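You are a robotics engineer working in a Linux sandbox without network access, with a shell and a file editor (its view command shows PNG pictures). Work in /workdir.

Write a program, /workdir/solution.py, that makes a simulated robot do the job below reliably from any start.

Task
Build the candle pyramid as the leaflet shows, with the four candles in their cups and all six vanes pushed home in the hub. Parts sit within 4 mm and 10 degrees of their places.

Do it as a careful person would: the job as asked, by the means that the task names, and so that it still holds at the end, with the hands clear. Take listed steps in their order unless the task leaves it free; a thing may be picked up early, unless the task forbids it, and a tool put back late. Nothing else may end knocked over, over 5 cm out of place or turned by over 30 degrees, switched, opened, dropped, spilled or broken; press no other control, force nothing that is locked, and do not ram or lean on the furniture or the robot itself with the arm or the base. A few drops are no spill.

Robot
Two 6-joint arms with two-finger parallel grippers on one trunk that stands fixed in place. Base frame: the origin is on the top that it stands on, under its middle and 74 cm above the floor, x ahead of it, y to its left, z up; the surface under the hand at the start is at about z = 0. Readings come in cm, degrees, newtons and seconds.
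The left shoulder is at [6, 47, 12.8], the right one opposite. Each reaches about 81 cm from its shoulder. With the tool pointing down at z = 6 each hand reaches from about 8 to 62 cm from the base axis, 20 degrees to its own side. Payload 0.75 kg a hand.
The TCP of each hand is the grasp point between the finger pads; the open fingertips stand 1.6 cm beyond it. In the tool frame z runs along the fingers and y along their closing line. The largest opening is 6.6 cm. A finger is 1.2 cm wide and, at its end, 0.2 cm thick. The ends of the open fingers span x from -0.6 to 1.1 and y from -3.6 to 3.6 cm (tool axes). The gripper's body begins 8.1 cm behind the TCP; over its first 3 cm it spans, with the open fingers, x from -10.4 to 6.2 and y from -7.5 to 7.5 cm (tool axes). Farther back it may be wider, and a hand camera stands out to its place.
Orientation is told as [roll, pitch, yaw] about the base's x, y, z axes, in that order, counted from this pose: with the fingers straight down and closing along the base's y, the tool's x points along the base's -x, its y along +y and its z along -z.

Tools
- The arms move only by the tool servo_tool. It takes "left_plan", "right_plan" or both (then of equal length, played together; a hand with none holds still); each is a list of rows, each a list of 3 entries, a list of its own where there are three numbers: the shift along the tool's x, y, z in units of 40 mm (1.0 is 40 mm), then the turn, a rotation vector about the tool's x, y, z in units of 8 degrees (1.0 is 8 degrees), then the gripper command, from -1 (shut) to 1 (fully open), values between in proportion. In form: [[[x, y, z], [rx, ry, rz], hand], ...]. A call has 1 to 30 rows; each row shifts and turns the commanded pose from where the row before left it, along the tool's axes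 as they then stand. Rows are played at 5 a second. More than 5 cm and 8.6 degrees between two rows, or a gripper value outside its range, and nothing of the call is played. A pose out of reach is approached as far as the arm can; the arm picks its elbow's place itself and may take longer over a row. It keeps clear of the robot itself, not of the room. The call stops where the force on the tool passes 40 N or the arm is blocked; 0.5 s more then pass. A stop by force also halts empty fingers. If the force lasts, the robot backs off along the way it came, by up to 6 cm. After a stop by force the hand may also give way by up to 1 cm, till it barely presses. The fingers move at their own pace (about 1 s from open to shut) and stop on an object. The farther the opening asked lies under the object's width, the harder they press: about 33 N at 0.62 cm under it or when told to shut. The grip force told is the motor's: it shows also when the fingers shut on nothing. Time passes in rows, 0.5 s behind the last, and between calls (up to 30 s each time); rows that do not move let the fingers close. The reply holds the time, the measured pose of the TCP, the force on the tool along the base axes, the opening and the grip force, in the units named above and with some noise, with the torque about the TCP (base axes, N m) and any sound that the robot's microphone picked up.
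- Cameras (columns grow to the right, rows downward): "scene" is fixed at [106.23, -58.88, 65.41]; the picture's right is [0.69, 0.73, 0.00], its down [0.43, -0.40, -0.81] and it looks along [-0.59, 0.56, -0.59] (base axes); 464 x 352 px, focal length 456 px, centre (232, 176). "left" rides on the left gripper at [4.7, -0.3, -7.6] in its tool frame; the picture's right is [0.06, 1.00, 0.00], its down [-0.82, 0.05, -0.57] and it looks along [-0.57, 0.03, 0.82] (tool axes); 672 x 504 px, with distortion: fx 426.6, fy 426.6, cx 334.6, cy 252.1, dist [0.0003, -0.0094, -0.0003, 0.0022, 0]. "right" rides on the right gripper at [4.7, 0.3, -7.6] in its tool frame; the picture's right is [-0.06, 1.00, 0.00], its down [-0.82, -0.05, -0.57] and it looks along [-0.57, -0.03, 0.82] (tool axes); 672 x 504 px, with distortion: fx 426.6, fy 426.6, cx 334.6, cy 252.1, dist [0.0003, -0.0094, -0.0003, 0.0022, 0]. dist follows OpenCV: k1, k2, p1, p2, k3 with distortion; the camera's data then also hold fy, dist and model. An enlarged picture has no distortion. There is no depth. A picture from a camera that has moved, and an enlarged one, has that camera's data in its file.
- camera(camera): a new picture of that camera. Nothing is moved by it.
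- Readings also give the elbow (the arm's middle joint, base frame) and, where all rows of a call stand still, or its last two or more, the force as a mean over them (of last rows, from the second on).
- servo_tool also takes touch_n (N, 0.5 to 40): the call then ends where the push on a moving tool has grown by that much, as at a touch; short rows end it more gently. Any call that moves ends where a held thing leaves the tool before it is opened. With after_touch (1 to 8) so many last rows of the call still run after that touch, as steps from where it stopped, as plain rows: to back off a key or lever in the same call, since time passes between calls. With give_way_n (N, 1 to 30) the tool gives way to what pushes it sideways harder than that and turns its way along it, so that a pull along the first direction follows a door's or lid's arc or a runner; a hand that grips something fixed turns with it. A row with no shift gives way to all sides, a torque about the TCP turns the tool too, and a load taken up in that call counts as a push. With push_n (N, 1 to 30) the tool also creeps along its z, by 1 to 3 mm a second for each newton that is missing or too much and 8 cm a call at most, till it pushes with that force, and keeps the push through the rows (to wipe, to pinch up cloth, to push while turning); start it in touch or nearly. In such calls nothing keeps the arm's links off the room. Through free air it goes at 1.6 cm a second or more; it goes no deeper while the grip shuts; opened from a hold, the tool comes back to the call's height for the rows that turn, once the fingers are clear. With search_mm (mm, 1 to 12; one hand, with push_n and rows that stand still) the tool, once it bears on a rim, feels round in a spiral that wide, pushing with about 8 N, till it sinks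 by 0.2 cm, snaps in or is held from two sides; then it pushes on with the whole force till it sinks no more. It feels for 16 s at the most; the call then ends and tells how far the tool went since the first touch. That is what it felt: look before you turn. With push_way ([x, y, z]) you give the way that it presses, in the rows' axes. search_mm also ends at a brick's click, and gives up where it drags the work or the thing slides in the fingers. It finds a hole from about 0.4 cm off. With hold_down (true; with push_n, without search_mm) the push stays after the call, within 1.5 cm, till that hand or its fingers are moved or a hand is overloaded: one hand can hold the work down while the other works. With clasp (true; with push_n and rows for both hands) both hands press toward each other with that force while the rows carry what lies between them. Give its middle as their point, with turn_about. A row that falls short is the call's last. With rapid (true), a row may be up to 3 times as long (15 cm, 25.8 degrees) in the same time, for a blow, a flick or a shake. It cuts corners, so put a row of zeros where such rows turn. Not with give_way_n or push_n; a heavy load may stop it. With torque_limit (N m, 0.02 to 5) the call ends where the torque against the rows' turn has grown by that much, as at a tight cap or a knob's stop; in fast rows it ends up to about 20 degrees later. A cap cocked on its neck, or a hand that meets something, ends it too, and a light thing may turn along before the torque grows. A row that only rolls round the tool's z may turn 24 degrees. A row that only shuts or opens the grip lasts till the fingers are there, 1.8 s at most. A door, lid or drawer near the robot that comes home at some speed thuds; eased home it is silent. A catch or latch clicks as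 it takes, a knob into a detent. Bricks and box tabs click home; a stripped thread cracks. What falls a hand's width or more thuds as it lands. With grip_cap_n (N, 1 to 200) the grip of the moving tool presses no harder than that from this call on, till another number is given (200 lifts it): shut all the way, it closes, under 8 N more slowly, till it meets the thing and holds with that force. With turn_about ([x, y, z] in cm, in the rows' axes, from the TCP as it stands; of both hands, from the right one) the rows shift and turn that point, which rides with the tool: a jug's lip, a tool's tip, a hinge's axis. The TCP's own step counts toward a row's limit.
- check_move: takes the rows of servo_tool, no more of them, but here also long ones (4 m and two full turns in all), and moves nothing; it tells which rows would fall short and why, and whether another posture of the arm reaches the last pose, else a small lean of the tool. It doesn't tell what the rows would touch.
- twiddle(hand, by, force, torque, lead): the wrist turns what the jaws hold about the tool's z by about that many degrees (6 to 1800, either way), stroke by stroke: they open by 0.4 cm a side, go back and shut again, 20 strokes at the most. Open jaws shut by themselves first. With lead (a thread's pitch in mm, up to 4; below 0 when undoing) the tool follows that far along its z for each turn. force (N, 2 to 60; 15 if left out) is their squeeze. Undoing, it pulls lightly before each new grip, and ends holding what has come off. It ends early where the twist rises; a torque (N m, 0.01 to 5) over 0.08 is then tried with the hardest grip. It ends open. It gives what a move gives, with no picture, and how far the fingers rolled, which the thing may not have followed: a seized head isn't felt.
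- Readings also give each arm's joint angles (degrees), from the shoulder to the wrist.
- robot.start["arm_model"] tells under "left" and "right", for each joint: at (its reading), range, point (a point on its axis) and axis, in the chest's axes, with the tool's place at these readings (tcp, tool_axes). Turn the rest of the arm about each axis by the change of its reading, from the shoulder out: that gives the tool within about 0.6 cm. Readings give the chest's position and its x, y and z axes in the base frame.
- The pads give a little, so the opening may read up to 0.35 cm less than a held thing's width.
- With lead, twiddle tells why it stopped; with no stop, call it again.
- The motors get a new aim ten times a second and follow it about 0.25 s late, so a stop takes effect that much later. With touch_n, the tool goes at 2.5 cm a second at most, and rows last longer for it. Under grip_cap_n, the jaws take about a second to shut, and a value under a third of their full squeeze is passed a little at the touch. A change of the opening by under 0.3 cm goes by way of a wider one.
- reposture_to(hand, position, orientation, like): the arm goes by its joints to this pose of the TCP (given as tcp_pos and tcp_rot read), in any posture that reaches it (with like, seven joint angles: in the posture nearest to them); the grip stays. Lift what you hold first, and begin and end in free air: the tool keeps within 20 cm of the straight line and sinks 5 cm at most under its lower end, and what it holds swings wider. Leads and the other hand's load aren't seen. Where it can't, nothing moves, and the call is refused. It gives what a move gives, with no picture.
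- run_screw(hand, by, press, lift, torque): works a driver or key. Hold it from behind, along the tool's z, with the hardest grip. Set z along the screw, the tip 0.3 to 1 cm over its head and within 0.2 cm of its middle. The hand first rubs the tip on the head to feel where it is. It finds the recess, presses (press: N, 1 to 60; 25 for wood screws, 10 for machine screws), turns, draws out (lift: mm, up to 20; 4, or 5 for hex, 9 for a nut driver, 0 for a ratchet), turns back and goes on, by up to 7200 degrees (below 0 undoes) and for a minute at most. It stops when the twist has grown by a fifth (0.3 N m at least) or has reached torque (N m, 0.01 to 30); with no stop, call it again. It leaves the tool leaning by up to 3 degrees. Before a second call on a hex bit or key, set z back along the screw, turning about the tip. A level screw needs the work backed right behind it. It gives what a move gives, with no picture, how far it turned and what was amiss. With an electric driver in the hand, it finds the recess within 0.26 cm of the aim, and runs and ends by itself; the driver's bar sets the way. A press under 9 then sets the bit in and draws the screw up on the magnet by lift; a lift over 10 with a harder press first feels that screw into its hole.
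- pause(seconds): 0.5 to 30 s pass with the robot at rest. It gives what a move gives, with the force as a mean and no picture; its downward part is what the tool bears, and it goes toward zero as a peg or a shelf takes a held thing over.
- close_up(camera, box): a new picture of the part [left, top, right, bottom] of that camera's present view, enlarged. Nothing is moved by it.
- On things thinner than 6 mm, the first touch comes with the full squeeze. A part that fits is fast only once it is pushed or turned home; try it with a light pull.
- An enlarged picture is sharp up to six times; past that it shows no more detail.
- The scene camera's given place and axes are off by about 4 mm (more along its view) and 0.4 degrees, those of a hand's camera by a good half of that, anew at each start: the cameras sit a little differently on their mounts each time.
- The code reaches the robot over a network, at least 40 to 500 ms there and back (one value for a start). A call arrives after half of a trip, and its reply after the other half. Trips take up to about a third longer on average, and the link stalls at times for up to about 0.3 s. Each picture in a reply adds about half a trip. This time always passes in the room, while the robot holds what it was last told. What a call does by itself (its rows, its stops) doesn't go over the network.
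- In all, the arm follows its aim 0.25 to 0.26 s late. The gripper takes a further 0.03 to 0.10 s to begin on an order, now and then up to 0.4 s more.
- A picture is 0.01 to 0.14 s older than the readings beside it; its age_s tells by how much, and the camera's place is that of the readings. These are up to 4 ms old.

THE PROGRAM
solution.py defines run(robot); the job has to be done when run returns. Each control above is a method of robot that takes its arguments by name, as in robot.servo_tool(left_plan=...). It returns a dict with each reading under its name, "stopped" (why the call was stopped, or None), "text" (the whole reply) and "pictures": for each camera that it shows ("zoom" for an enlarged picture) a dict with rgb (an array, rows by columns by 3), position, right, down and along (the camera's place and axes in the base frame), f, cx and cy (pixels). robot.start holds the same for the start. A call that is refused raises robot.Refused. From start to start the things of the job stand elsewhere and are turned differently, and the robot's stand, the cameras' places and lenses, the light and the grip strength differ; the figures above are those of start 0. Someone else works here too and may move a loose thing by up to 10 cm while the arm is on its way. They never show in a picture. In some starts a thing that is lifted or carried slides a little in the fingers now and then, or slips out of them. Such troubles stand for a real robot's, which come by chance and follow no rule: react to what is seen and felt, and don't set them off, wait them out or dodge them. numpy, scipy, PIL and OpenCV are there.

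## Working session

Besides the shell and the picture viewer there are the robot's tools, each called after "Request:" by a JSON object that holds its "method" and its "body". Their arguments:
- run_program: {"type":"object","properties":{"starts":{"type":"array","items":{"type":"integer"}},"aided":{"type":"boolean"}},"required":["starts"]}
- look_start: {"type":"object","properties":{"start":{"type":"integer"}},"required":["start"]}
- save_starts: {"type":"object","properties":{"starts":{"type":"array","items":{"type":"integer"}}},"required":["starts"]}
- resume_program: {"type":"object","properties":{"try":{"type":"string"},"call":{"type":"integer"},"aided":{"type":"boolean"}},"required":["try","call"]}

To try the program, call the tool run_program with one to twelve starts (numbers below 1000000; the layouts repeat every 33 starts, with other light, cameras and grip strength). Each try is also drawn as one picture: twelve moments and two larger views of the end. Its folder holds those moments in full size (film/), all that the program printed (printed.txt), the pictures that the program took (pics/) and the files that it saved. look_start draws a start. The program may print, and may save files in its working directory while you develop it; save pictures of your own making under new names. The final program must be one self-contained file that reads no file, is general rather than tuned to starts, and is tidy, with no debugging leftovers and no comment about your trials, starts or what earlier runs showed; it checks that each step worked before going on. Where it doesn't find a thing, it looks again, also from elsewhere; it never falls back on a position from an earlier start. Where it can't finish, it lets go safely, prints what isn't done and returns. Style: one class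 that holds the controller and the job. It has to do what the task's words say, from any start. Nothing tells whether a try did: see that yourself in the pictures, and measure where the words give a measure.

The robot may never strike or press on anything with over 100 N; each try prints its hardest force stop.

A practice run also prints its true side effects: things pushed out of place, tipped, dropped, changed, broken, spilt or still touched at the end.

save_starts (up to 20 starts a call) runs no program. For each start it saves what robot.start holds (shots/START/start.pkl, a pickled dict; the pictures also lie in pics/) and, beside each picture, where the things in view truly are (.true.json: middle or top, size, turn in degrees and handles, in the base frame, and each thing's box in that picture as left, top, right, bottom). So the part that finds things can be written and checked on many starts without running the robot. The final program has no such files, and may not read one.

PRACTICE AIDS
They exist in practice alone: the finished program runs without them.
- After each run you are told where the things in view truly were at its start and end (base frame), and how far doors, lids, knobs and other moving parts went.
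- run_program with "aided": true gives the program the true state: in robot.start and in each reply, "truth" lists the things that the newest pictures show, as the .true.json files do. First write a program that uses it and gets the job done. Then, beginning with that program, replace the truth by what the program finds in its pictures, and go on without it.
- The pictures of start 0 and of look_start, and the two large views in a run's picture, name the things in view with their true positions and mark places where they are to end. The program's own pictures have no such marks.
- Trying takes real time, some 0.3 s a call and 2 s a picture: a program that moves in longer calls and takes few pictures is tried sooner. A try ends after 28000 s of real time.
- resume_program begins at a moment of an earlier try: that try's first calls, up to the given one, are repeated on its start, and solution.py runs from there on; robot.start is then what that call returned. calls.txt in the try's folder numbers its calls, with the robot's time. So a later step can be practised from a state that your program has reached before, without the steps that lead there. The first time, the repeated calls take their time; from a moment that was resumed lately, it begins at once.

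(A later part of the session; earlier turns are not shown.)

```bash
cd /workdir; cat src/a_geom.py src/a_kin.py
```

```text
"""Builds the candle pyramid of the leaflet with two soft arms and three cameras.

Lengths are in cm, angles in degrees unless a name says otherwise. A pose is a 4 x 4 matrix.
"""
from types import SimpleNamespace as Record

import cv2
import numpy as np

cv2.setNumThreads(1)
norm = np.linalg.norm
EX, EY, EZ = np.eye(3)


# ---------------------------------------------------------------- poses

def turn(axis, degrees):
    return cv2.Rodrigues(np.asarray(axis, float) * np.radians(degrees))[0]


def pose(rotation=None, place=(0, 0, 0)):
    T = np.eye(4)
    if rotation is not None:
        T[:3, :3] = rotation
    T[:3, 3] = place
    return T


def shift(x=0., y=0., z=0.):
    return pose(None, (x, y, z))


def spin(axis, degrees):
    return pose(turn(axis, degrees))


def inverse(T):
    return pose(T[:3, :3].T, -T[:3, :3].T @ T[:3, 3])


def carry(T, points):
    return np.asarray(points, float) @ T[:3, :3].T + T[:3, 3]


def rotation_vector(R):
    """In radians."""
    return cv2.Rodrigues(np.ascontiguousarray(R[:3, :3]))[0].ravel()


def nudge(twist):
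    """The pose of a small shift (cm) and turn (radians)."""
    return pose(cv2.Rodrigues(np.asarray(twist[3:], float))[0], twist[:3])


def unit(v):
    return v / np.maximum(norm(v, axis=-1, keepdims=True), 1e-12)


def cross(a, b):
    return a[..., [1, 2, 0]] * b[..., [2, 0, 1]] - a[..., [2, 0, 1]] * b[..., [1, 2, 0]]


def twists(T):
    """Maps a small shift and turn in T's own axes to a twist about the base's origin."""
    R = T[:3, :3]
    A = np.zeros((6, 6))
    A[:3, :3] = A[3:, 3:] = R
    A[:3, 3:] = cross(T[:3, 3], R.T).T
    return A


def angle_between(a, b):
    return float(np.degrees(np.arccos(np.clip(unit(a) @ unit(b), -1, 1))))


def heading(v):
    return float(np.degrees(np.arctan2(v[1], v[0])))


def wrap(degrees, period=360.):
    return (degrees + period / 2) % period - period / 2


def aim(azimuth, pitch, roll=0.):
    """Tool axes for fingers that point to this azimuth, this far below level; at roll 0 the camera is below."""
    return turn(EZ, azimuth) @ turn(EY, 90 + pitch) @ turn(EZ, roll)


# ---------------------------------------------------------------- solids

PALE, RED, BRASS, WAX, DARK, WHITE, GREEN, BLACK, BOARD = range(9)
UNSEEN = -1


def loft(rings, material, creases=True, caps=(True, True)):
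    """A solid through a stack of counter-clockwise rings: its edges, faces and convex slices."""
    rings = np.asarray(rings, float)
    count, sides = rings.shape[:2]
    following = np.roll(rings, -1, 1)
    walls = cross(following[1:] - rings[:-1], rings[1:] - following[:-1])
    areas = norm(walls, axis=2) / 2
    walls = unit(walls)
    ups = unit(cross(rings, following).sum(1))
    around = np.concatenate([np.tile(-ups[:1, None], (1, sides, 1)), walls, np.tile(ups[-1:, None], (1, sides, 1))])
    used = slice(0 if caps[0] else 1, count if caps[1] else count - 1)
    edges = np.concatenate([
        np.stack([rings, following, around[:-1], around[1:]], 2)[used].reshape(-1, 4, 3),
        np.stack([rings[:-1], rings[1:], np.roll(walls, 1, 1), walls], 2).transpose(1, 0, 2, 3).reshape(-1, 4, 3)])
    sharp = creases & ((edges[:, 2] * edges[:, 3]).sum(1) < 0.83)
    faces = [(np.stack([rings[:-1], following[:-1], following[1:], rings[1:]], 2).reshape(-1, 4, 3),
              walls.reshape(-1, 3), areas.ravel())]
    for end, sign in ((0, -1), (-1, 1)):
        if caps[end]:
            middle = np.tile(rings[end].mean(0), (sides, 1))
            faces.append((np.stack([rings[end], following[end], middle, middle], 1), np.tile(sign * ups[end], (sides, 1)),
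                          norm(cross(rings[end] - middle, following[end] - middle), axis=1) / 2))
    slices = []
    for k in range(count - 1):
        if (rings[k + 1].mean(0) - rings[k].mean(0)) @ ups[k] > 0.02:
            pick = np.linspace(0, sides, 12, endpoint=False).astype(int)
            normals = np.concatenate([walls[k, pick], [-ups[k], ups[k + 1]]])
            through = np.concatenate([rings[k, pick], [rings[k, 0], rings[k + 1, 0]]])
            corners = rings[k:k + 2].reshape(-1, 3)
            slices.append((normals, (normals * through).sum(1), corners.mean(0),
                           norm(corners - corners.mean(0), axis=1).max()))
    return Record(edges=edges, sharp=sharp, faces=[np.concatenate(f) for f in zip(*faces)], slices=slices,
                  material=material, corners=rings.reshape(-1, 3))


def lathe(profile, material, at=None, sides=24, **options):
    """A turned solid; the profile's (radius, height) pairs run up its outside and down into a bore."""
    angles = np.arange(sides) * 2 * np.pi / sides
    rings = np.array([np.stack([r * np.cos(angles), r * np.sin(angles), np.full(sides, z)], 1) for r, z in profile])
    return loft(rings if at is None else carry(at, rings), material, **options)


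def rectangle(x0, x1, y0, y1, z):
    return [(x0, y0, z), (x1, y0, z), (x1, y1, z), (x0, y1, z)]


def block(xs, ys, zs, material, at=None, bevel=0.):
    if bevel:
        (x0, x1), (y0, y1), b = xs, ys, bevel
        rings = [[(x0 + b + i, y0 + i, z), (x1 - b - i, y0 + i, z), (x1 - i, y0 + b + i, z), (x1 - i, y1 - b - i, z),
                  (x1 - b - i, y1 - i, z), (x0 + b + i, y1 - i, z), (x0 + i, y1 - b - i, z), (x0 + i, y0 + b + i, z)]
                 for z, i in ((zs[0], b), (zs[0] + b, 0), (zs[1] - b, 0), (zs[1], b))]
    else:
        rings = [rectangle(*xs, *ys, z) for z in zs]
    return loft(rings if at is None else carry(at, rings), material, creases=not bevel)


def bore(profile, at=None, sides=24):
    """The rims of a hole in a face, from its mouth inward."""
    (r, z), (_, depth) = profile[0], profile[-1]
    solid = lathe([(r + .05, z)] + profile + [(profile[-1][0], depth - .1)], UNSEEN, at, sides, caps=(False, False))
    rims = len(profile) * sides
    solid.edges, solid.sharp = solid.edges[:rims], np.ones(rims, bool)
    return solid


def shape(solids, dots=260):
    """Joins solids into a model: edges to fit, coloured dots on its skin, slices that hide things."""
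    quads, normals, areas = (np.concatenate([s.faces[k] for s in solids]) for k in range(3))
    materials = np.concatenate([np.full(len(s.faces[2]), s.material) for s in solids])
    share = areas * (materials != UNSEEN) * np.where(np.isin(materials, (RED, GREEN)), 3, 1)
    random = np.random.default_rng(0)
    pick = np.searchsorted(np.cumsum(share), (np.arange(dots) + .5) / dots * share.sum())
    a, b = random.uniform(.12, .88, (2, dots, 1))
    q = quads[pick]
    slices = [np.array(column) for column in zip(*[piece for s in solids for piece in s.slices])]
    corners = np.concatenate([s.corners for s in solids])
    middle = (corners.min(0) + corners.max(0)) / 2
    return Record(edges=np.concatenate([s.edges for s in solids]), sharp=np.concatenate([s.sharp for s in solids]),
                  edge_material=np.concatenate([np.full(len(s.edges), s.material) for s in solids]),
                  dots=(q[:, 0] * (1 - a) + q[:, 1] * a) * (1 - b * b) + (q[:, 3] * (1 - a) + q[:, 2] * a) * b * b,
                  dot_normals=normals[pick], dot_material=materials[pick], corners=corners,
                  planes=slices[0], levels=slices[1], centres=slices[2], radii=slices[3],
                  middle=middle, radius=norm(corners - middle, axis=1).max())


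# ---------------------------------------------------------------- the arm's joints

UPPER_ARM, ELBOW_OFFSET, FOREARM, HAND_LENGTH = 30., 5.955, 30., 19.97
JOINT_LOW = np.array([-175, -104, 2, -175, -105, -175.])
JOINT_HIGH = np.array([175, 70, 178, 175, 126, 175.])
JOINT_AXES = (2, 1, 1, 2, 1, 2)
JOINT_OFFSETS = np.array([(0, 0, 0), (0, 0, 0), (ELBOW_OFFSET, 0, UPPER_ARM), (0, 0, FOREARM), (0, 0, 0), (0, 0, 0)])


def joint_frames(shoulder, q):
    """The frame after each of the six joints, and the tool's."""
    frames, T = [], shift(*shoulder)
    for axis, offset, angle in zip(JOINT_AXES, JOINT_OFFSETS, q):
        T = T @ pose(turn(np.eye(3)[axis], angle), offset)
        frames.append(T)
    return frames + [T @ shift(z=HAND_LENGTH)]


def tool_pose(shoulder, q):
    return joint_frames(shoulder, q)[-1]


def joint_twists(frames):
    """The tool's twist for one radian of each joint, as columns."""
    axes = np.array([T[:3, axis] for T, axis in zip(frames, JOINT_AXES)])
    return np.concatenate([cross(np.array([T[:3, 3] for T in frames[:6]]), axes), axes], 1).T


def joint_angles(shoulder, T, like=None):
    """The joints for a tool pose, elbow up, with the wrist nearest to like or else bent down; None out of reach."""
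    wrist = T[:3, 3] - HAND_LENGTH * T[:3, 2] - shoulder
    upper, reach = np.hypot(UPPER_ARM, ELBOW_OFFSET), norm(wrist)
    if not 12 < reach < upper + FOREARM:
        return None
    bend = np.degrees(np.arccos((reach ** 2 - upper ** 2 - FOREARM ** 2) / (2 * upper * FOREARM)))
    raised = np.degrees(np.arccos((reach ** 2 + upper ** 2 - FOREARM ** 2) / (2 * upper * reach)))
    lean = np.degrees(np.arctan2(ELBOW_OFFSET, UPPER_ARM))
    waist, lift, elbow = heading(wrist), angle_between(wrist, EZ) - raised - lean, bend + lean
    R = (turn(EZ, waist) @ turn(EY, lift + elbow)).T @ T[:3, :3]
    roll, flex, twist = heading(R[:, 2]), angle_between(R[:, 2], EZ), heading((-R[2, 0], R[2, 1]))
    q = np.array([waist, lift, elbow, roll, flex, twist])
    flipped = np.array([waist, lift, elbow, wrap(roll + 180), -flex, wrap(twist + 180)])
    if like is None:
        return q
    for angles in (q, flipped):
        angles[[3, 5]] = like[[3, 5]] + wrap(angles[[3, 5]] - like[[3, 5]])
    return q if norm(q - like) <= norm(flipped - like) else flipped


def read_pose(reply, hand):
    roll, pitch, yaw = reply[hand + '_tcp_rot']
    return pose(turn(EZ, yaw) @ turn(EY, pitch) @ turn(EX, roll) @ np.diag([-1., 1, -1]), reply[hand + '_tcp_pos'])


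def read_joints(reply, hand):
    """The six joint angles, the left arm's counted the same way round as the right arm's."""
    mirror = -1 if hand == 'left' else 1
    return np.array(reply[hand + '_joint angles'], float)[[0, 1, 3, 4, 5, 6]] * [mirror, 1, 1, mirror, 1, mirror]
```

```bash
cd /workdir; cat src/b_view.py src/c_fit.py
```

```text
# ---------------------------------------------------------------- pictures

def project(view, points):
    """Pixels and depths of points given in the camera's axes."""
    depth = np.maximum(points[..., 2], .5)
    x, y = points[..., 0] / depth, points[..., 1] / depth
    if view.dist is not None:
        k1, k2, p1, p2, k3 = view.dist
        r2 = np.minimum(x * x + y * y, 1.5)
        radial = 1 + r2 * (k1 + r2 * (k2 + r2 * k3))
        x, y = (x * radial + 2 * p1 * x * y + p2 * (r2 + 2 * x * x), y * radial + p1 * (r2 + 2 * y * y) + 2 * p2 * x * y)
    return np.stack([view.cx + view.f * x, view.cy + view.fy * y], -1)


def make_view(picture):
    axes = np.array([picture['right'], picture['down'], picture['along']], float).T
    u, _, vt = np.linalg.svd(axes)
    rgb = np.ascontiguousarray(picture['rgb'][..., :3])
    return Record(rgb=rgb, size=np.array(rgb.shape[1::-1]), f=picture['f'], fy=picture.get('fy', picture['f']),
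                  cx=picture['cx'], cy=picture['cy'], dist=picture.get('dist'), told=pose(u @ vt, picture['position']))


def inside(view, pixels, margin=0.):
    return ((pixels >= margin) & (pixels <= view.size - 1 - margin)).all(-1)


def gather_slices(placed):
    """The convex slices of (model, pose) pairs, in the axes in which the poses are given."""
    planes = [m.planes @ T[:3, :3].T for m, T in placed]
    return Record(planes=np.concatenate(planes),
                  levels=np.concatenate([m.levels + p @ T[:3, 3] for (m, T), p in zip(placed, planes)]),
                  centres=np.concatenate([carry(T, m.centres) for m, T in placed]),
                  radii=np.concatenate([m.radii for m, _ in placed]))


def hidden(points, slices):
    """Which points a camera at the origin cannot see for the slices."""
    reach = norm(points, axis=1)
    rays = points / reach[:, None]
    along = rays @ slices.centres.T
    near = ((slices.centres ** 2).sum(1) - along ** 2 < slices.radii ** 2) & (along - slices.radii < reach[:, None])
    ray, piece = np.nonzero(near)
    rate = (slices.planes[piece] @ rays[ray, :, None])[..., 0]
    meet = (slices.levels[piece] - .012) / np.where(np.abs(rate) < 1e-9, 1e-9, rate)
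    enter = np.where(rate < 0, meet, 0).max(1, initial=0)
    leave = np.minimum(np.where(rate >= 0, meet, np.inf).min(1, initial=np.inf), reach[ray] - .03)
    out = np.zeros(len(points), bool)
    out[ray[enter < leave]] = True
    return out


def edge_points(view, model, T, slices, most=220, spacing=3.):
    """Evenly spread points on the visible edges of a model whose pose in the camera's axes is T."""
    eye = inverse(T)[:3, 3]
    edges = model.edges
    sight = unit(eye - edges[:, 0])
    facing = (edges[:, 2:] * sight[:, None]).sum(2)
    outline = (facing[:, 0] > 0) != (facing[:, 1] > 0)
    index = np.nonzero(outline | (model.sharp & (facing.min(1) > .12)))[0]
    ends = carry(T, edges[index, :2])
    pixels = project(view, ends)
    seen = (ends[..., 2].min(1) > 1) & (pixels.max(1) > 0).all(1) & (pixels.min(1) < view.size).all(1)
    length = np.minimum(norm(pixels[:, 1] - pixels[:, 0], axis=1), view.size[0]) * seen
    total = np.cumsum(length)
    count = int(min(most, total[-1] / spacing)) if len(total) else 0
    if count < 1:
        return None
    marks = (np.arange(count) + .5) / count * total[-1]
    k = np.searchsorted(total, marks)
    part = ((total[k] - marks) / length[k])[:, None]
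    points = ends[k, 0] * part + ends[k, 1] * (1 - part)
    keep = inside(view, project(view, points), 2)
    possible = keep.sum()
    if slices is not None:
        keep[keep] = ~hidden(points[keep], slices)
    if not keep.any():
        return None
    k, points, part = k[keep], points[keep], part[keep]
    way = unit(pixels[k, 1] - pixels[k, 0])
    normals = np.stack([way[:, 1], -way[:, 0]], 1)
    edge = index[k]
    outward = project(view, points + .02 * (edges[edge, 2] + edges[edge, 3]) @ T[:3, :3].T) - project(view, points)
    normals *= np.where((outward * normals).sum(1) < 0, -1, 1)[:, None]
    return Record(local=carry(inverse(T), points), normals=normals, outline=outline[edge], edge=edge, part=part,
                  material=model.edge_material[edge], step=total[-1] / count, share=len(k) / max(possible, 1))


def pixel_rates(view, points):
    """How pixels move with a small shift and turn of their points, all in the camera's axes: n x 2 x 6."""
    x, y, z = points.T
    zero, x, y = np.zeros_like(z), x / z, y / z
    return view.f * np.stack([np.stack([1 / z, zero, -x / z, -x * y, 1 + x * x, -y], 1),
                              np.stack([zero, 1 / z, -y / z, -1 - y * y, x * y, x], 1)], 1)


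def edge_profiles(view, pixels, normals, reach):
    """Colour contrast across each edge point, at every half pixel up to reach on both sides."""
    offsets = np.arange(-2 * reach - 2, 2 * reach + 3) / 2
    along = np.stack([-normals[:, 1], normals[:, 0]], 1)
    spots = (pixels[:, None, None] + offsets[None, None, :, None] * normals[:, None, None]
             + np.array([-1.2, 0, 1.2])[None, :, None, None] * along[:, None, None]).astype(np.float32)
    colours = cv2.remap(view.tone, spots.reshape(-1, len(offsets), 2), None, cv2.INTER_LINEAR,
                        borderMode=cv2.BORDER_REPLICATE).reshape(len(pixels), 3, len(offsets), 3).mean(1)
    return offsets[1:-1], norm(colours[:, 2:] - colours[:, :-2], axis=2)


def edge_peaks(offsets, contrast):
    """Places and strengths of the contrast's peaks; strength 0 where there is none."""
    before, here, after = contrast[:, :-2], contrast[:, 1:-1], contrast[:, 2:]
    peak = (here > before) & (here >= after)
    places = offsets[1:-1] + .25 * (after - before) / np.where(peak, 2 * here - before - after, np.inf)
    return places, here * peak


def tone_of(rgb):
    """The picture in channels in which a change of hue counts for more than a shadow."""
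    root = np.sqrt(cv2.GaussianBlur(rgb, (0, 0), .6).astype(np.float32) + 8)
    return cv2.transform(root, np.array([[.33, .33, .33], [1, -1, 0], [.4, .4, -.8]], np.float32))


# ---------------------------------------------------------------- fitting models to a picture

def clue_maps(view, level):
    """Edge direction and material maps of the picture shrunk by 2 ** level, as rows of one table."""
    if level not in view.maps:
        if level == 0:
            gx, gy = (cv2.Sobel(view.tone, cv2.CV_32F, a, 1 - a, scale=.25) for a in (1, 0))
            total = np.ones((1, 3), np.float32)
            xx, yy, xy = (cv2.transform(a * b, total) for a, b in ((gx, gx), (gy, gy), (gx, gy)))
            scale = 1 / (xx + yy + .25)
            sharp = np.dstack([(xx - yy) * scale, 2 * xy * scale, material_chances(view)])
        else:
            clue_maps(view, level - 1)
            finer = view.maps[level - 1][0]
            sharp = cv2.resize(finer, (finer.shape[1] // 2, finer.shape[0] // 2), interpolation=cv2.INTER_AREA)
            sharp[..., :2] *= 1.35
        view.maps[level] = sharp, cv2.GaussianBlur(sharp, (5, 5), .9)
    return view.maps[level][1]


def look_up(view, level, pixels, channels):
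    table = clue_maps(view, level)
    height, width, depth = table.shape
    cells = ((pixels + .5) * .5 ** level).astype(np.int32)
    within = (pixels[..., 0] >= 0) & (pixels[..., 1] >= 0) & (cells[..., 0] < width) & (cells[..., 1] < height)
    index = (cells[..., 1] * width + cells[..., 0]) * depth * within
    return [table.ravel()[index + c] * within for c in channels]


def skin_dots(view, model, T, slices, most=90):
    """Visible dots on a model's skin, in the camera's axes, with their materials."""
    points = carry(T, model.dots)
    keep = ((model.dot_normals @ T[:3, :3].T * unit(points)).sum(1) < -.3) & (points[:, 2] > 1)
    keep &= inside(view, project(view, points))
    if slices is not None:
        keep[keep] = ~hidden(points[keep], slices)
    index = np.nonzero(keep)[0]
    index = index[np.linspace(0, len(index) - 1, min(most, len(index))).astype(int)]
    return points[index], model.dot_material[index]


def clue_score(view, level, edge_pixels, normals, dot_pixels, materials):
    """How well outlines and colours agree with the picture; leading axes count the guesses."""
    score = 0.
    if normals.shape[-2]:
        a, b = look_up(view, level, edge_pixels, (0, 1))
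        score = (a * (normals[..., 0] ** 2 - normals[..., 1] ** 2) + b * 2 * normals[..., 0] * normals[..., 1]).mean(-1)
    if len(materials):
        weight = np.where(np.isin(materials, (PALE, BRASS)), .6, 1.)
        score = score + look_up(view, level, dot_pixels, (2 + materials,))[0] @ weight / weight.sum()
    return score


def sweep(view, placed, roots, slices, random, keep=3):
    """Searches for the best joint shift of some models; roots[k] (6 x m) spans the k-th one's likely errors.

    Returns up to keep distinct answers, as m numbers in units of that spread."""
    edge_rows, dot_rows = [], []
    for (model, T), root in zip(placed, roots):
        edges = edge_points(view, model, T, slices, max(50, 170 // len(placed)), 2.)
        if edges is not None:
            points = carry(T, edges.local)
            edge_rows.append((project(view, points), pixel_rates(view, points) @ root, edges.normals))
            points, materials = skin_dots(view, model, T, slices, max(25, 80 // len(placed)))
            dot_rows.append((project(view, points), pixel_rates(view, points) @ root, materials))
    width = roots[0].shape[1]
    if not edge_rows:
        return [np.zeros(width)]
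    pixels, rates, normals = (np.concatenate(c) for c in zip(*edge_rows))
    dots, dot_rates, materials = (np.concatenate(c) for c in zip(*dot_rows))
    _, spread, modes = np.linalg.svd(rates.reshape(-1, width) / np.sqrt(len(pixels)), full_matrices=False)
    modes, spread = modes[spread > .6][:8], spread[spread > .6][:8]
    if not len(spread):
        return [np.zeros(width)]
    start = np.concatenate([pixels, dots]).astype(np.float32)
    moves = (np.concatenate([rates, dot_rates]) @ modes.T).reshape(-1, len(spread)).T.astype(np.float32)
    normals = normals.astype(np.float32)

    def score(guesses, level):
        at = start + (guesses.astype(np.float32) @ moves).reshape(len(guesses), -1, 2)
        return (clue_score(view, level, at[:, :len(pixels)], normals, at[:, len(pixels):], materials)
                - .012 * (guesses ** 2).sum(1))

    size = np.sqrt(pixels.var(0).sum())
    top = int(np.clip(np.log2(min(spread[0] / 2.5, size / 4) + .1), 0, 4))
    count = int(np.clip(np.prod(np.maximum(1, 2.5 * spread / 2 ** top)) * 20, 200, 2500))
    guesses = random.normal(size=(count, len(spread))) * 1.35
    guesses[0] = 0
    families = None
    for level in range(top, -1, -1):
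        step = np.minimum(2. ** level / spread, .6)
        if families is None:
            families = distinct(guesses[np.argsort(-score(guesses, level))[:200]], spread, 2.5 * 2 ** level, 10)
        for scale in (1.1, .6):
            tries = families[:, None] + random.normal(size=(len(families), 36, len(spread))) * step * scale
            tries[:, 0] = families
            values = score(tries.reshape(-1, len(spread)), level).reshape(len(families), -1)
            best = np.take_along_axis(tries, np.argsort(-values, 1)[:, :4, None], 1)
            families = (best * np.array([.4, .3, .2, .1])[:, None]).sum(1)
        values = score(families, level)
        families = distinct(families[np.argsort(-values)][:(values > values.max() - .25).sum()], spread, 2.5, 7)
    return list(families[:keep] @ modes)


def distinct(guesses, spread, apart, most):
    kept = [guesses[0]]
    for guess in guesses[1:]:
        if len(kept) < most and norm((np.array(kept) - guess) * spread, axis=1).min() > apart:
            kept.append(guess)
    return np.array(kept)


def edge_matches(view, model, T, slices, reach):
    """The picture's edges next to a model's: for each point its offsets, strengths and rate of change."""
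    edges = edge_points(view, model, T, slices)
    if edges is None:
        return None
    points = carry(T, edges.local)
    edges.places, strength = edge_peaks(*edge_profiles(view, project(view, points), edges.normals, reach))
    edges.strength = np.maximum(strength - .15, 0) / (strength + .6)
    edges.rates = (edges.normals[:, None] @ pixel_rates(view, points))[:, 0]
    return edges


def pick_edges(edges, expected, slack):
    """For each point the offset of the likeliest edge near the expected one, and a weight for it."""
    fit = edges.strength / (1 + ((edges.places - expected[:, None]) / slack) ** 2) ** 2
    best = fit.argmax(1)[:, None]
    return np.take_along_axis(edges.places, best, 1)[:, 0], np.take_along_axis(fit, best, 1)[:, 0]
```

```bash
cd /workdir; cat exp/base2.py exp/e3.py exp/lib.py exp/pm.py exp/dims.py mont.py tr.py
```

```text
import pickle,time
def rpy(R):
    R=R@np.diag([-1.,1,-1]);return [float(np.degrees(np.arctan2(R[2,1],R[2,2]))),float(np.degrees(-np.arcsin(R[2,0]))),heading(R[:,0])]
SH={'left':np.array([6,47,12.8]),'right':np.array([6,-47,12.8])}
CAM={'left':np.array([4.7,-.3,-7.6]),'right':np.array([4.7,.3,-7.6])}
def look(P,az,pitch,dist,roll=0):
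    R=aim(az,pitch,roll);d=R@np.array([-.4,0,.917])
    return pose(R,np.array(P)-d*dist-R@CAM['right'])
class Bot:
    def __init__(s,robot):
        s.r=robot;s.last=robot.start;s.cmd={h:read_pose(robot.start,h) for h in SH};s.g={'left':1,'right':1};s.log=[];s.moves=[]
        s.q={h:joint_angles(SH[h],s.cmd[h],read_joints(s.last,h)) for h in SH}
    def row(s,h,B):
        D=inverse(s.cmd[h])@B;s.cmd[h]=B.copy();s.q[h]=joint_angles(SH[h],B,s.q[h])
        return [(D[:3,3]/4).tolist(),(np.degrees(rotation_vector(D))/8).tolist(),s.g[h]]
    def play(s,h,qs,tag='',**k):
        rows=[s.row(h,tool_pose(SH[h],q)) for q in qs]
        for i in range(0,len(rows),30):
            s.last=s.r.servo_tool(**{h+'_plan':rows[i:i+30]},**k)
            if s.last['stopped']: print('STOP',s.last['stopped'])
        s.moves.append(dict(h=h,qs=np.array(qs),tag=tag,state={k:v for k,v in s.last.items() if k not in('pictures','truth')}))
    def goq(s,h,q,tag=''):
        q0=s.q[h].copy();n=1
        while True:
            Ts=[tool_pose(SH[h],q0+(q-q0)*k/n) for k in range(n+1)]
            if all(norm((inverse(a)@b)[:3,3])<4 and np.degrees(norm(rotation_vector(inverse(a)@b)))<7.5 for a,b in zip(Ts,Ts[1:])) and np.abs(q-q0).max()/n<10: break
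            n+=1
        s.play(h,[q0+(q-q0)*k/n for k in range(1,n+1)],tag)
    def go(s,h,T,tag=''):
        q=joint_angles(SH[h],T)
        if q is None or (q<JOINT_LOW+3).any() or (q>JOINT_HIGH-3).any(): print('unreachable',q);return False
        s.goq(h,q,tag);return True
    def rep(s,h,T):
        s.last=s.r.reposture_to(hand=h,position=T[:3,3].tolist(),orientation=rpy(T[:3,:3]));s.cmd[h]=T.copy();s.q[h]=joint_angles(SH[h],T,read_joints(s.last,h))
    def grip(s,h,g,**k):
        s.g[h]=g;s.last=s.r.servo_tool(**{h+'_plan':[[[0,0,0],[0,0,0],g]]},**k);return s.last
    def err(s,h): return np.round(joint_angles(SH[h],read_pose(s.last,h),s.q[h])-s.q[h],2)
    def shot(s,c,box=None,tag=''):
        r=s.r.camera(camera=c) if box is None else s.r.close_up(camera=c,box=[float(b) for b in box])
        p=r['pictures'][c if box is None else 'zoom']
        s.log.append(dict(cam=c,tag=tag,pic=p,truth=r.get('truth'),move=len(s.moves),state={k:v for k,v in s.last.items() if k not in('pictures','text')},cmd={h:T.copy() for h,T in s.cmd.items()}))
        return p
    def zoom(s,c,p,P,k,tag=''):
        v=np.array(P)-p['position'];z=v@p['along'];u=p['cx']+p['f']*(v@p['right'])/z;w=p['cy']+p['f']*(v@p['down'])/z
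        H,W=p['rgb'].shape[:2];a=W/k/2;b=H/k/2;u=np.clip(u,a,W-a);w=np.clip(w,b,H-b)
        return s.shot(c,[u-a,w-b,u+a,w+b],tag)
    def save(s): pickle.dump(s.log,open('log.pkl','wb'));pickle.dump(s.moves,open('moves.pkl','wb'))
def run(robot):
    b=Bot(robot);t0=time.time();rng=np.random.default_rng(1)
    T=robot.start['truth'];F=np.array([t['centre'] for t in T if 'foot' in t['name']][0])
    b.rep('left',pose(aim(-25,75),[38,32,28]));pass
    b.rep('right',pose(aim(25,75),[38,-32,28]));print(b.err('right'),b.last['t'])
    p=b.shot('scene');b.zoom('scene',p,F,4.5,'foot')
    for h,s in(('right',1),('left',-1)):
        n=0
        while n<(22 if h=='right' else 8):
            X=look(F,s*rng.uniform(15,85),rng.uniform(35,100),rng.uniform(24,34),rng.choice([0,0,0,1,-1])*rng.uniform(60,170)+rng.uniform(-20,20))
            q=joint_angles(SH[h],X)
            if q is None or (q<JOINT_LOW+5).any() or (q>JOINT_HIGH-5).any() or q[2]<25 or q[4]<15 or abs(q[3])>100: continue
            ok=True
            for k in np.linspace(0,1,12):
                W=carry(tool_pose(SH[h],b.q[h]+(q-b.q[h])*k),[(0,0,2),(-10.4,0,-8),(6,7,-8),(6,-7,-8),(0,0,-20)])
                if W[:,2].min()<11 or ((W[:,0]<31)&(W[:,2]<25)&(abs(W[:,1])<28)).any(): ok=False
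            if not ok: continue
            n+=1;b.goq(h,q,'pose');b.shot(h,tag='pose')
        if h=='right':
            X=look(F,42,52,26);U=X.copy();U[2,3]+=8;b.go(h,U);b.go(h,X);q0=b.q[h].copy();b.shot(h,tag='fine')
            d=np.array([.12,.15,.25,.5,.4,.5])
            for k in list(range(1,7))+list(range(5,-7,-1))+list(range(-5,4)):
                b.play(h,[q0-d*k],'sweep')
                if k%2==0:b.shot(h,tag='fine')
            for k in range(30):
                q=q0+d*rng.uniform(-4,4,6);b.play(h,[q]*int(rng.integers(1,5)),'rand')
                if k%3==0:b.shot(h,tag='fine')
        b.go(h,pose(aim(25*s,75),[38,-32*s,28]))
    X=pose(aim(50,20),[47,-5,27]);b.go('right',X)
    for az,pi,roll,g in((-45,40,0,1),(-45,40,90,0),(-45,40,-90,-.5),(-45,40,165,-1),(-70,25,45,-.5)):
        b.go('right',pose(aim(50,20,roll),[47,-5,27]));b.grip('right',g);b.go('left',look(carry(X,[0,0,-4]),az,pi,26))
        b.shot('left',tag='finger');b.shot('right',tag='finger');b.zoom('scene',p,carry(X,[0,0,-5]),4,'finger')
    print(time.time()-t0,b.last['t'])
    b.save()
import glob,sys,pickle
sys.path.insert(0,'/workdir')
for f in sorted(glob.glob('/workdir/src/[a-c]_*.py')): exec(open(f).read())
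from mont import mont
def draw(view,placed,scale=1,slices=None,color=(0,255,255)):
    im=cv2.resize(view.rgb,None,fx=scale,fy=scale,interpolation=cv2.INTER_CUBIC)
    sl=slices or gather_slices(placed)
    for m,T in placed:
        e=edge_points(view,m,T,sl,1500,4/scale)
        if e is None: continue
        for u,o in zip(project(view,carry(T,e.local)),e.outline):
            u=(u+.5)*scale-.5;im[min(int(round(u[1])),im.shape[0]-1),min(int(round(u[0])),im.shape[1]-1)]=color if o else (255,0,255)
    return im
# parametric models for dimension fitting
from lib import *
P0=dict(
 foot=dict(R=8.5,zb=.2,zc=1.3,Rt=8.2,H=1.6,sx=6.3,sr=1.1,sh=3.,sm=.7,si=.53,sd=.15,cx=4.7,cy=4.7,cr=1.1,ch=3.,cm=.9,ci=.75,cd=.15,fr=1.5,fh=1.65,br=.85,bz=2.4,bt=.7,bh=2.6,bm=.58,bi=.43,bd=.15),
 turntable=dict(R=4.,H=1.3,w=1.05,tr=.9,th=4.8,tm=.65,ti=.45,td=.2,tx=2.65,z0=1.75,r0=1.15,z1=2.5,r0t=.72,r1=.92,z2=3.25,r1t=.56,r2=.68,z3=4.8,r2t=.14),
 post=dict(r=.5,c=.1,a0=1.3,a1=3.0,b0=10.9,b1=12.6,w=.8,bev=.07,r0=.5,zq=4.9,r1=.7,zr=6.1,r2=.52,zm=6.95,r3=.75),
 yoke=dict(l=7.8,w=1.2,h=1.2,hx=6.3,hm=.6,cm=.5),
 shaft=dict(r=.4,c=.1,L=17.),
 candle=dict(r=.7,h=5.,rt=.45,ht=5.2,c=.1),
 hub=dict(sr=.9,sh=2.2,zc=3.1,ro=2.8,ri=1.2,w=.75,t=.62,roll=35.,mw=.6,mt=.47,cr=1.25,ct=4.,f0=.8,z1=4.45,f1=.5,z2=5.1,f2=.8,z3=6.,f3=.17),
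 vane=dict(tl=1.3,tw=.45,tt=.33,bl=1.4,w=.7,bev=.07,x1=4.3,w0=.55,W=1.5,L=7.7,c=.5,t=.15),
)
def build(k,p):
    g=Record(**p)
    if k=='foot':
        s=[lathe([(g.R,g.zb),(g.R,g.zc),(g.Rt,g.H)],DARK,sides=64),lathe([(g.br,g.H),(g.br,g.bz),(g.bt,g.bh),(g.bm,g.bh),(g.bi,g.bh-g.bd),(g.bi,g.H)],BRASS,caps=(True,False))]
        for x in(-1,1):
            s.append(lathe([(g.sr,g.H),(g.sr,g.sh-g.sd-.02),(g.sr,g.sh),(g.sm,g.sh),(g.si,g.sh-g.sd),(g.si,g.H)],PALE,shift(x*g.sx),caps=(True,False)))
            for y in(-1,1):
                s.append(lathe([(g.cr,g.fh),(g.cr,g.ch-g.cd-.02),(g.cr,g.ch),(g.cm,g.ch),(g.ci,g.ch-g.cd),(g.ci,g.H)],BRASS,shift(x*g.cx,y*g.cy),caps=(True,False)))
                s.append(bore([(g.fr,g.fh)],shift(x*g.cx,y*g.cy)))
        for q in s[1:]: q.slices=q.slices[:1]
    if k=='turntable':
        s=[lathe([(g.R,0),(g.R,g.w)],PALE,sides=48),lathe([(g.R,g.w),(g.R,g.H)],WHITE,sides=48),lathe([(g.tr,g.H),(g.tr,g.th-g.td-.02),(g.tr,g.th),(g.tm,g.th),(g.ti,g.th-g.td),(g.ti,g.H)],RED,caps=(True,False))]
        s[-1].slices=s[-1].slices[:1]
        for x in(-1,1):
            for pr in([(g.r0,g.z0),(g.r0t,g.z1)],[(g.r1,g.z1),(g.r1t,g.z2)],[(g.r2,g.z2),(g.r2t,g.z3)]): s.append(lathe(pr,GREEN,shift(x*g.tx)))
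    if k=='post':
        m=g.zm;pr=[(g.r0,g.a1),(g.r1,g.zq),(g.r2,g.zr),(g.r3,m),(g.r2,2*m-g.zr),(g.r1,2*m-g.zq),(g.r0,g.b0)]
        s=[lathe([(g.r-g.c,0),(g.r,g.c),(g.r,g.a0)],PALE,creases=False),lathe([(g.r,g.b1),(g.r,13.7-g.c),(g.r-g.c,13.7)],PALE,creases=False),lathe(pr,PALE,creases=False,caps=(False,False)),
           block((-g.w,g.w),(-g.w,g.w),(g.a0,g.a1),RED,bevel=g.bev),block((-g.w,g.w),(-g.w,g.w),(g.b0,g.b1),RED,bevel=g.bev)]
    if k=='yoke':
        s=[block((-g.l,g.l),(-g.w,g.w),(0,g.h),DARK)]+[bore([(r,g.h)],shift(x)) for x,r in((-g.hx,g.hm),(0,g.cm),(g.hx,g.hm))]
    if k=='shaft': s=[lathe([(g.r-g.c,0),(g.r,g.c),(g.r,g.L-g.c),(g.r-g.c,g.L)],BRASS,creases=False)]
    if k=='candle': s=[lathe([(g.r-g.c,0),(g.r,g.c),(g.r,g.h),(g.rt,g.ht)],WAX,creases=False)]
    if k=='hub':
        s=[lathe([(g.sr,0),(g.sr,g.sh)],BRASS),lathe([(g.cr,g.sh),(g.cr,g.cz),(g.cq,g.ct)],PALE),lathe([(g.f0,g.ct),(g.f1,g.z1),(g.f2,g.z2),(g.f3,g.z3)],RED,creases=False)]
        for i in range(6):
            A=spin(EZ,60*i)@shift(g.ro,0,g.zc)@spin(EY,-g.pitch)@shift(-g.ro)@spin(EX,g.roll)
            s.append(block((g.ri,g.ro),(-g.w,g.w),(-g.t,g.t),PALE,A))
            B=A@spin(EY,90)
            m=loft(carry(B,[rectangle(-g.mt-.05,g.mt+.05,-g.mw-.05,g.mw+.05,g.ro),rectangle(-g.mt,g.mt,-g.mw,g.mw,g.ro),rectangle(-g.mt,g.mt,-g.mw,g.mw,g.ro-.1)]),UNSEEN,caps=(False,False))
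            m.edges=m.edges[:4];m.sharp=np.ones(4,bool);s.append(m)
    if k=='vane':
        o=[(g.bl,-g.w0),(g.x1,-g.W),(g.L-g.c,-g.W),(g.L-.3*g.c,-g.W+.3*g.c),(g.L,-g.W+g.c)];o=o+[(x,-y) for x,y in o[::-1]]
        s=[block((-g.tl,0),(-g.tw,g.tw),(-g.tt,g.tt),PALE),block((0,g.bl),(-g.w,g.w),(-g.w,g.w),RED,bevel=g.bev),loft([[(x,y,z) for x,y in o] for z in(-g.t,g.t)],PALE)]
    return shape(s)
KIND={'pyramid foot':'foot','tree turntable':'turntable','turned post':'post','pyramid yoke':'yoke','brass shaft':'shaft','small beeswax candle':'candle','vane hub':'hub','pyramid vane':'vane'}
def true_pose(t,boardyaw=0):
    k=KIND[t['name']];c=np.array(t['centre'],float);y=t['yaw']
    if k in('foot','turntable','yoke','candle','hub'): return pose(turn(EZ,y),c-[0,0,t['size'][2]/2])
    if k in('post','shaft'): return shift(*c)@spin(EZ,boardyaw)@spin(EX,-90)@shift(0,0,-t['size'][2]/2)
    return shift(*c)@spin(EZ,y+90)@shift(-3.2)
from pm import *
import c_shim,json,os
import lib
lib.material_chances=lambda v: np.zeros(v.rgb.shape[:2]+(0,),np.float32)
_cs=lib.clue_score
lib.clue_score=lambda v,l,e,n,d,m:_cs(v,l,e,n,d,m[:0])
rng=np.random.default_rng(0)
def prep(l):
    v=make_view(l['pic']);v.tone=tone_of(v.rgb);v.maps={};return v
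def centred(T,m):  # twist about object's middle, camera axes
    return twists(shift(*carry(T,m.middle)))
def refine(v,m,T,root,sl=None,its=((6,3),(4,1.5),(3,.8))):
    for reach,slack in its:
        e=edge_matches(v,m,T,sl or gather_slices([(m,T)]),reach)
        if e is None: return T,0
        A=e.rates@root;z=np.zeros(A.shape[1])
        for k in range(4):
            r,w=pick_edges(e,A@z,slack);z=np.linalg.solve(A.T@(A*w[:,None])+np.eye(len(z)),A.T@(w*r))
        T=nudge(root@z)@T
    return T,w.mean()
def locate(v,m,T,root,others):
    best=None
    for rep in range(2):
      for z in sweep(v,[(m,T)],[root],gather_slices([(m,T)]),rng):
        U=nudge(root@z)@T
        U,s=refine(v,m,U,np.hstack([centred(U,m)*[.3,.3,.3,.03,.03,.03]]))
        if best is None or s>best[1]: best=U,s
    return best
if __name__=='__main__':
    P=json.load(open('P.json')) if os.path.exists('P.json') else P0
    M={k:build(k,p) for k,p in P.items()}
    obs=[]
    for run in (0,5,10):
        L=pickle.load(open(f'/workdir/runs/006_start{run}/log.pkl','rb'))
        T0=L[0]['truth'];by=[t for t in T0 if 'candle' in t['name']][0]['yaw']-90
        for i,l in enumerate(L):
            if i==0 or (l['cam']!='scene' and 'dist' in l['pic']): continue
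            v=prep(l);C=inverse(v.told)
            for t in T0:
                k=KIND[t['name']];m=M[k];T=C@true_pose(t,by)
                if k!=l['tag'] and not(l['tag']=='post' and k=='shaft'): continue
                if t['tilt'] not in (0,90): continue
                u=project(v,carry(T,m.middle))
                if not inside(v,u,30): continue
                a=.007 if l['cam']=='scene' else .04
                root=np.hstack([np.diag([.4,.4,.4,a,a,a]),centred(T,m)*[.05,.05,.05,.02,.02,.02]])
                U,s=locate(v,m,T,root,None)
                print(run,i,k,round(s,2),np.round(np.degrees(rotation_vector(U@inverse(T))),1))
                obs.append(dict(run=run,i=i,k=k,T=U,s=s,l=l))
    pickle.dump(obs,open('obs.pkl','wb'))
import sys
from PIL import Image
def mont(files,out='m.png',cols=3,scale=1):
    ims=[Image.open(f) if isinstance(f,str) else Image.fromarray(f) for f in files]
    if scale!=1: ims=[i.resize((int(i.width*scale),int(i.height*scale)),Image.LANCZOS) for i in ims]
    w=max(i.width for i in ims);h=max(i.height for i in ims);cols=min(cols,len(ims))
    W=Image.new('RGB',(w*cols,h*((len(ims)+cols-1)//cols)))
    for k,i in enumerate(ims): W.paste(i,((k%cols)*w,(k//cols)*h))
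    W.save(out)
if __name__=='__main__': mont(sys.argv[3:],cols=int(sys.argv[1]),scale=float(sys.argv[2]))
import json,pickle,sys
def truth(i):
    out=[]
    for c in ('scene','left','right'):
        for t in json.load(open(f'shots/{i}/pics/000_{c}.true.json'))['things']:
            if not any(o['name']==t['name'] and o['centre']==t['centre'] for o in out): out.append(t)
    return out
if __name__=='__main__':
  for i in range(40):
    T=truth(i); d=pickle.load(open(f'shots/{i}/start.pkl','rb'))
    s=f'{i:2d} '
    for n in ('pyramid foot','vane hub','tree turntable','pyramid yoke','brass shaft'):
        for t in T:
            if t['name']==n: s+=f"{n.split()[-1][:4]} {t['centre']} y{t['yaw']:.0f} t{t['tilt']} | "
    print(s)
  for i in range(40):
    T=truth(i); d=pickle.load(open(f'shots/{i}/start.pkl','rb'))
    s=f'{i:2d} '
    for n in ('turned post','small beeswax candle','pyramid vane'):
        s+=n.split()[-1]+' '
        for t in T:
            if t['name']==n: s+=f"{t['centre'][0]},{t['centre'][1]}/{t['yaw']:.0f} "
    print(s, set(t['name'] for t in T)-{'pyramid foot','vane hub','tree turntable','pyramid yoke','brass shaft','turned post','small beeswax candle','pyramid vane'})
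  for i in range(40):
    d=pickle.load(open(f'shots/{i}/start.pkl','rb'))
    print(i,d['left_tcp_pos'],d['right_tcp_pos'],d['chest position'],d['arm_model']['left']['point'][1],d['scene']['position'],d['scene']['f'],d['left']['f'],d['left']['dist'],d['left']['rgb'].shape)
```

```bash
cd /workdir; python3 mont.py 1 2.5 start0/pics/000_scene.png; ls runs/008_start0 runs/008_start0/pics | head -40; cat exp/P.json
```

```text
runs/008_start0:
calls.txt
film
film.png
log.pkl
moves.pkl
pics
printed.txt
solution.py

runs/008_start0/pics:
000_left.json
000_left.png
000_right.json
000_right.png
000_scene.json
000_scene.png
003_scene.json
003_scene.png
004_zoom.json
004_zoom.png
006_right.json
006_right.png
009_right.json
009_right.png
011_right.json
011_right.png
014_right.json
014_right.png
016_right.json
016_right.png
018_right.json
018_right.png
021_right.json
021_right.png
024_right.json
024_right.png
026_right.json
026_right.png
029_right.json
{"foot": {"R": 8.623204075728655, "zb": 0.2, "zc": 0.4637214305890054, "Rt": 8.191836498494524, "H": 1.6170502356829741, "sx": 6.115546210340031, "sr": 1.1002221078969112, "sh": 3.0, "sm": 0.5740313153899538, "si": 0.5072001225362769, "sd": 0.09778301196862679, "cx": 4.6053021693564, "cy": 4.607523564279863, "cr": 1.0304646806249462, "ch": 3.0029771890284365, "cm": 0.8042251100295148, "ci": 0.8061490889632752, "cd": -0.013551018446732564, "fr": 1.4770803776383632, "fh": 1.65846179842206, "br": 0.8769382195326136, "bz": 2.3883010973842667, "bt": 0.5548219377244219, "bh": 2.6208657211079585, "bm": 0.5548373414492821, "bi": 0.5385874006263854, "bd": 0.03768934754617485}, "turntable": {"R": 4.0, "H": 1.3929488467570155, "w": 0.993466263023828, "tr": 0.8864151573081701, "th": 4.379515745274358, "tm": 0.8234715832910852, "ti": 0.6468868313875049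, "td": -0.014615713102384813, "tx": 2.7967316315737833, "z0": 1.986346493813979, "r0": 1.0147780045001806, "z1": 2.731763412783101, "r0t": 0.6004654332604137, "r1": 0.8039243531379007, "z2": 3.436635653073171, "r1t": 0.4960665580567348, "r2": 0.6124272410984479, "z3": 4.793651219725361, "r2t": 0.17902378270486485}, "post": {"r": 0.4998170643953018, "c": 0.1, "a0": 1.3162218183987615, "a1": 3.0561768276971915, "b0": 10.631182445677535, "b1": 12.368326224138222, "w": 0.7767476210214133, "bev": 0.07239235721906562, "r0": 0.4808979582724561, "zq": 4.6988387896701, "r1": 0.7820100534180299, "zr": 6.212416283190585, "r2": 0.5598589363459243, "zm": 6.84446228436473, "r3": 0.8513611024302005}, "yoke": {"l": 7.8, "w": 1.196211733240172, "h": 1.1852466958762533, "hx": 6.197626919337346, "hm": 0.550887952206666, "cm": 0.4400048589126196}, "shaft": {"r": 0.39313450693085733, "c": 0.049356718961364, "L": 17.0}, "candle": {"r": 0.6780974222151559, "h": 4.792171979418136, "rt": 0.45638124071994945, "ht": 5.013292731870908, "c": 0.1}, "hub": {"sr": 1.0379347302530098, "sh": 2.5, "zc": 3.5933446707237695, "ro": 2.804008115015172, "ri": 1.1, "w": 0.7805927158101176, "t": 0.5820697548184423, "roll": 30.083363806915887, "pitch": 7.966975791311955, "mw": 0.6293840336080319, "mt": 0.4364403356716193, "cr": 1.4190423362363114, "cz": 3.6741656233799054, "cq": 0.7214680749483903, "ct": 3.9978058330022366, "f0": 0.7752986369689127, "z1": 4.3448325384005395, "f1": 0.5179652430847215, "z2": 5.225569088782506, "f2": 0.7951860257371727, "z3": 6.0, "f3": 0.17}, "vane": {"tl": 1.3207030881690056, "tw": 0.5114304614511829, "tt": 0.3004737692946392, "bl": 1.6141606582257595, "w": 0.7, "bev": 0.0846784960944965, "x1": 4.050900099380036, "w0": 0.6090877006813818, "W": 1.5262393775810084, "L": 7.7, "c": 0.684403618525859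, "t": 0.10447205373733208}}
```

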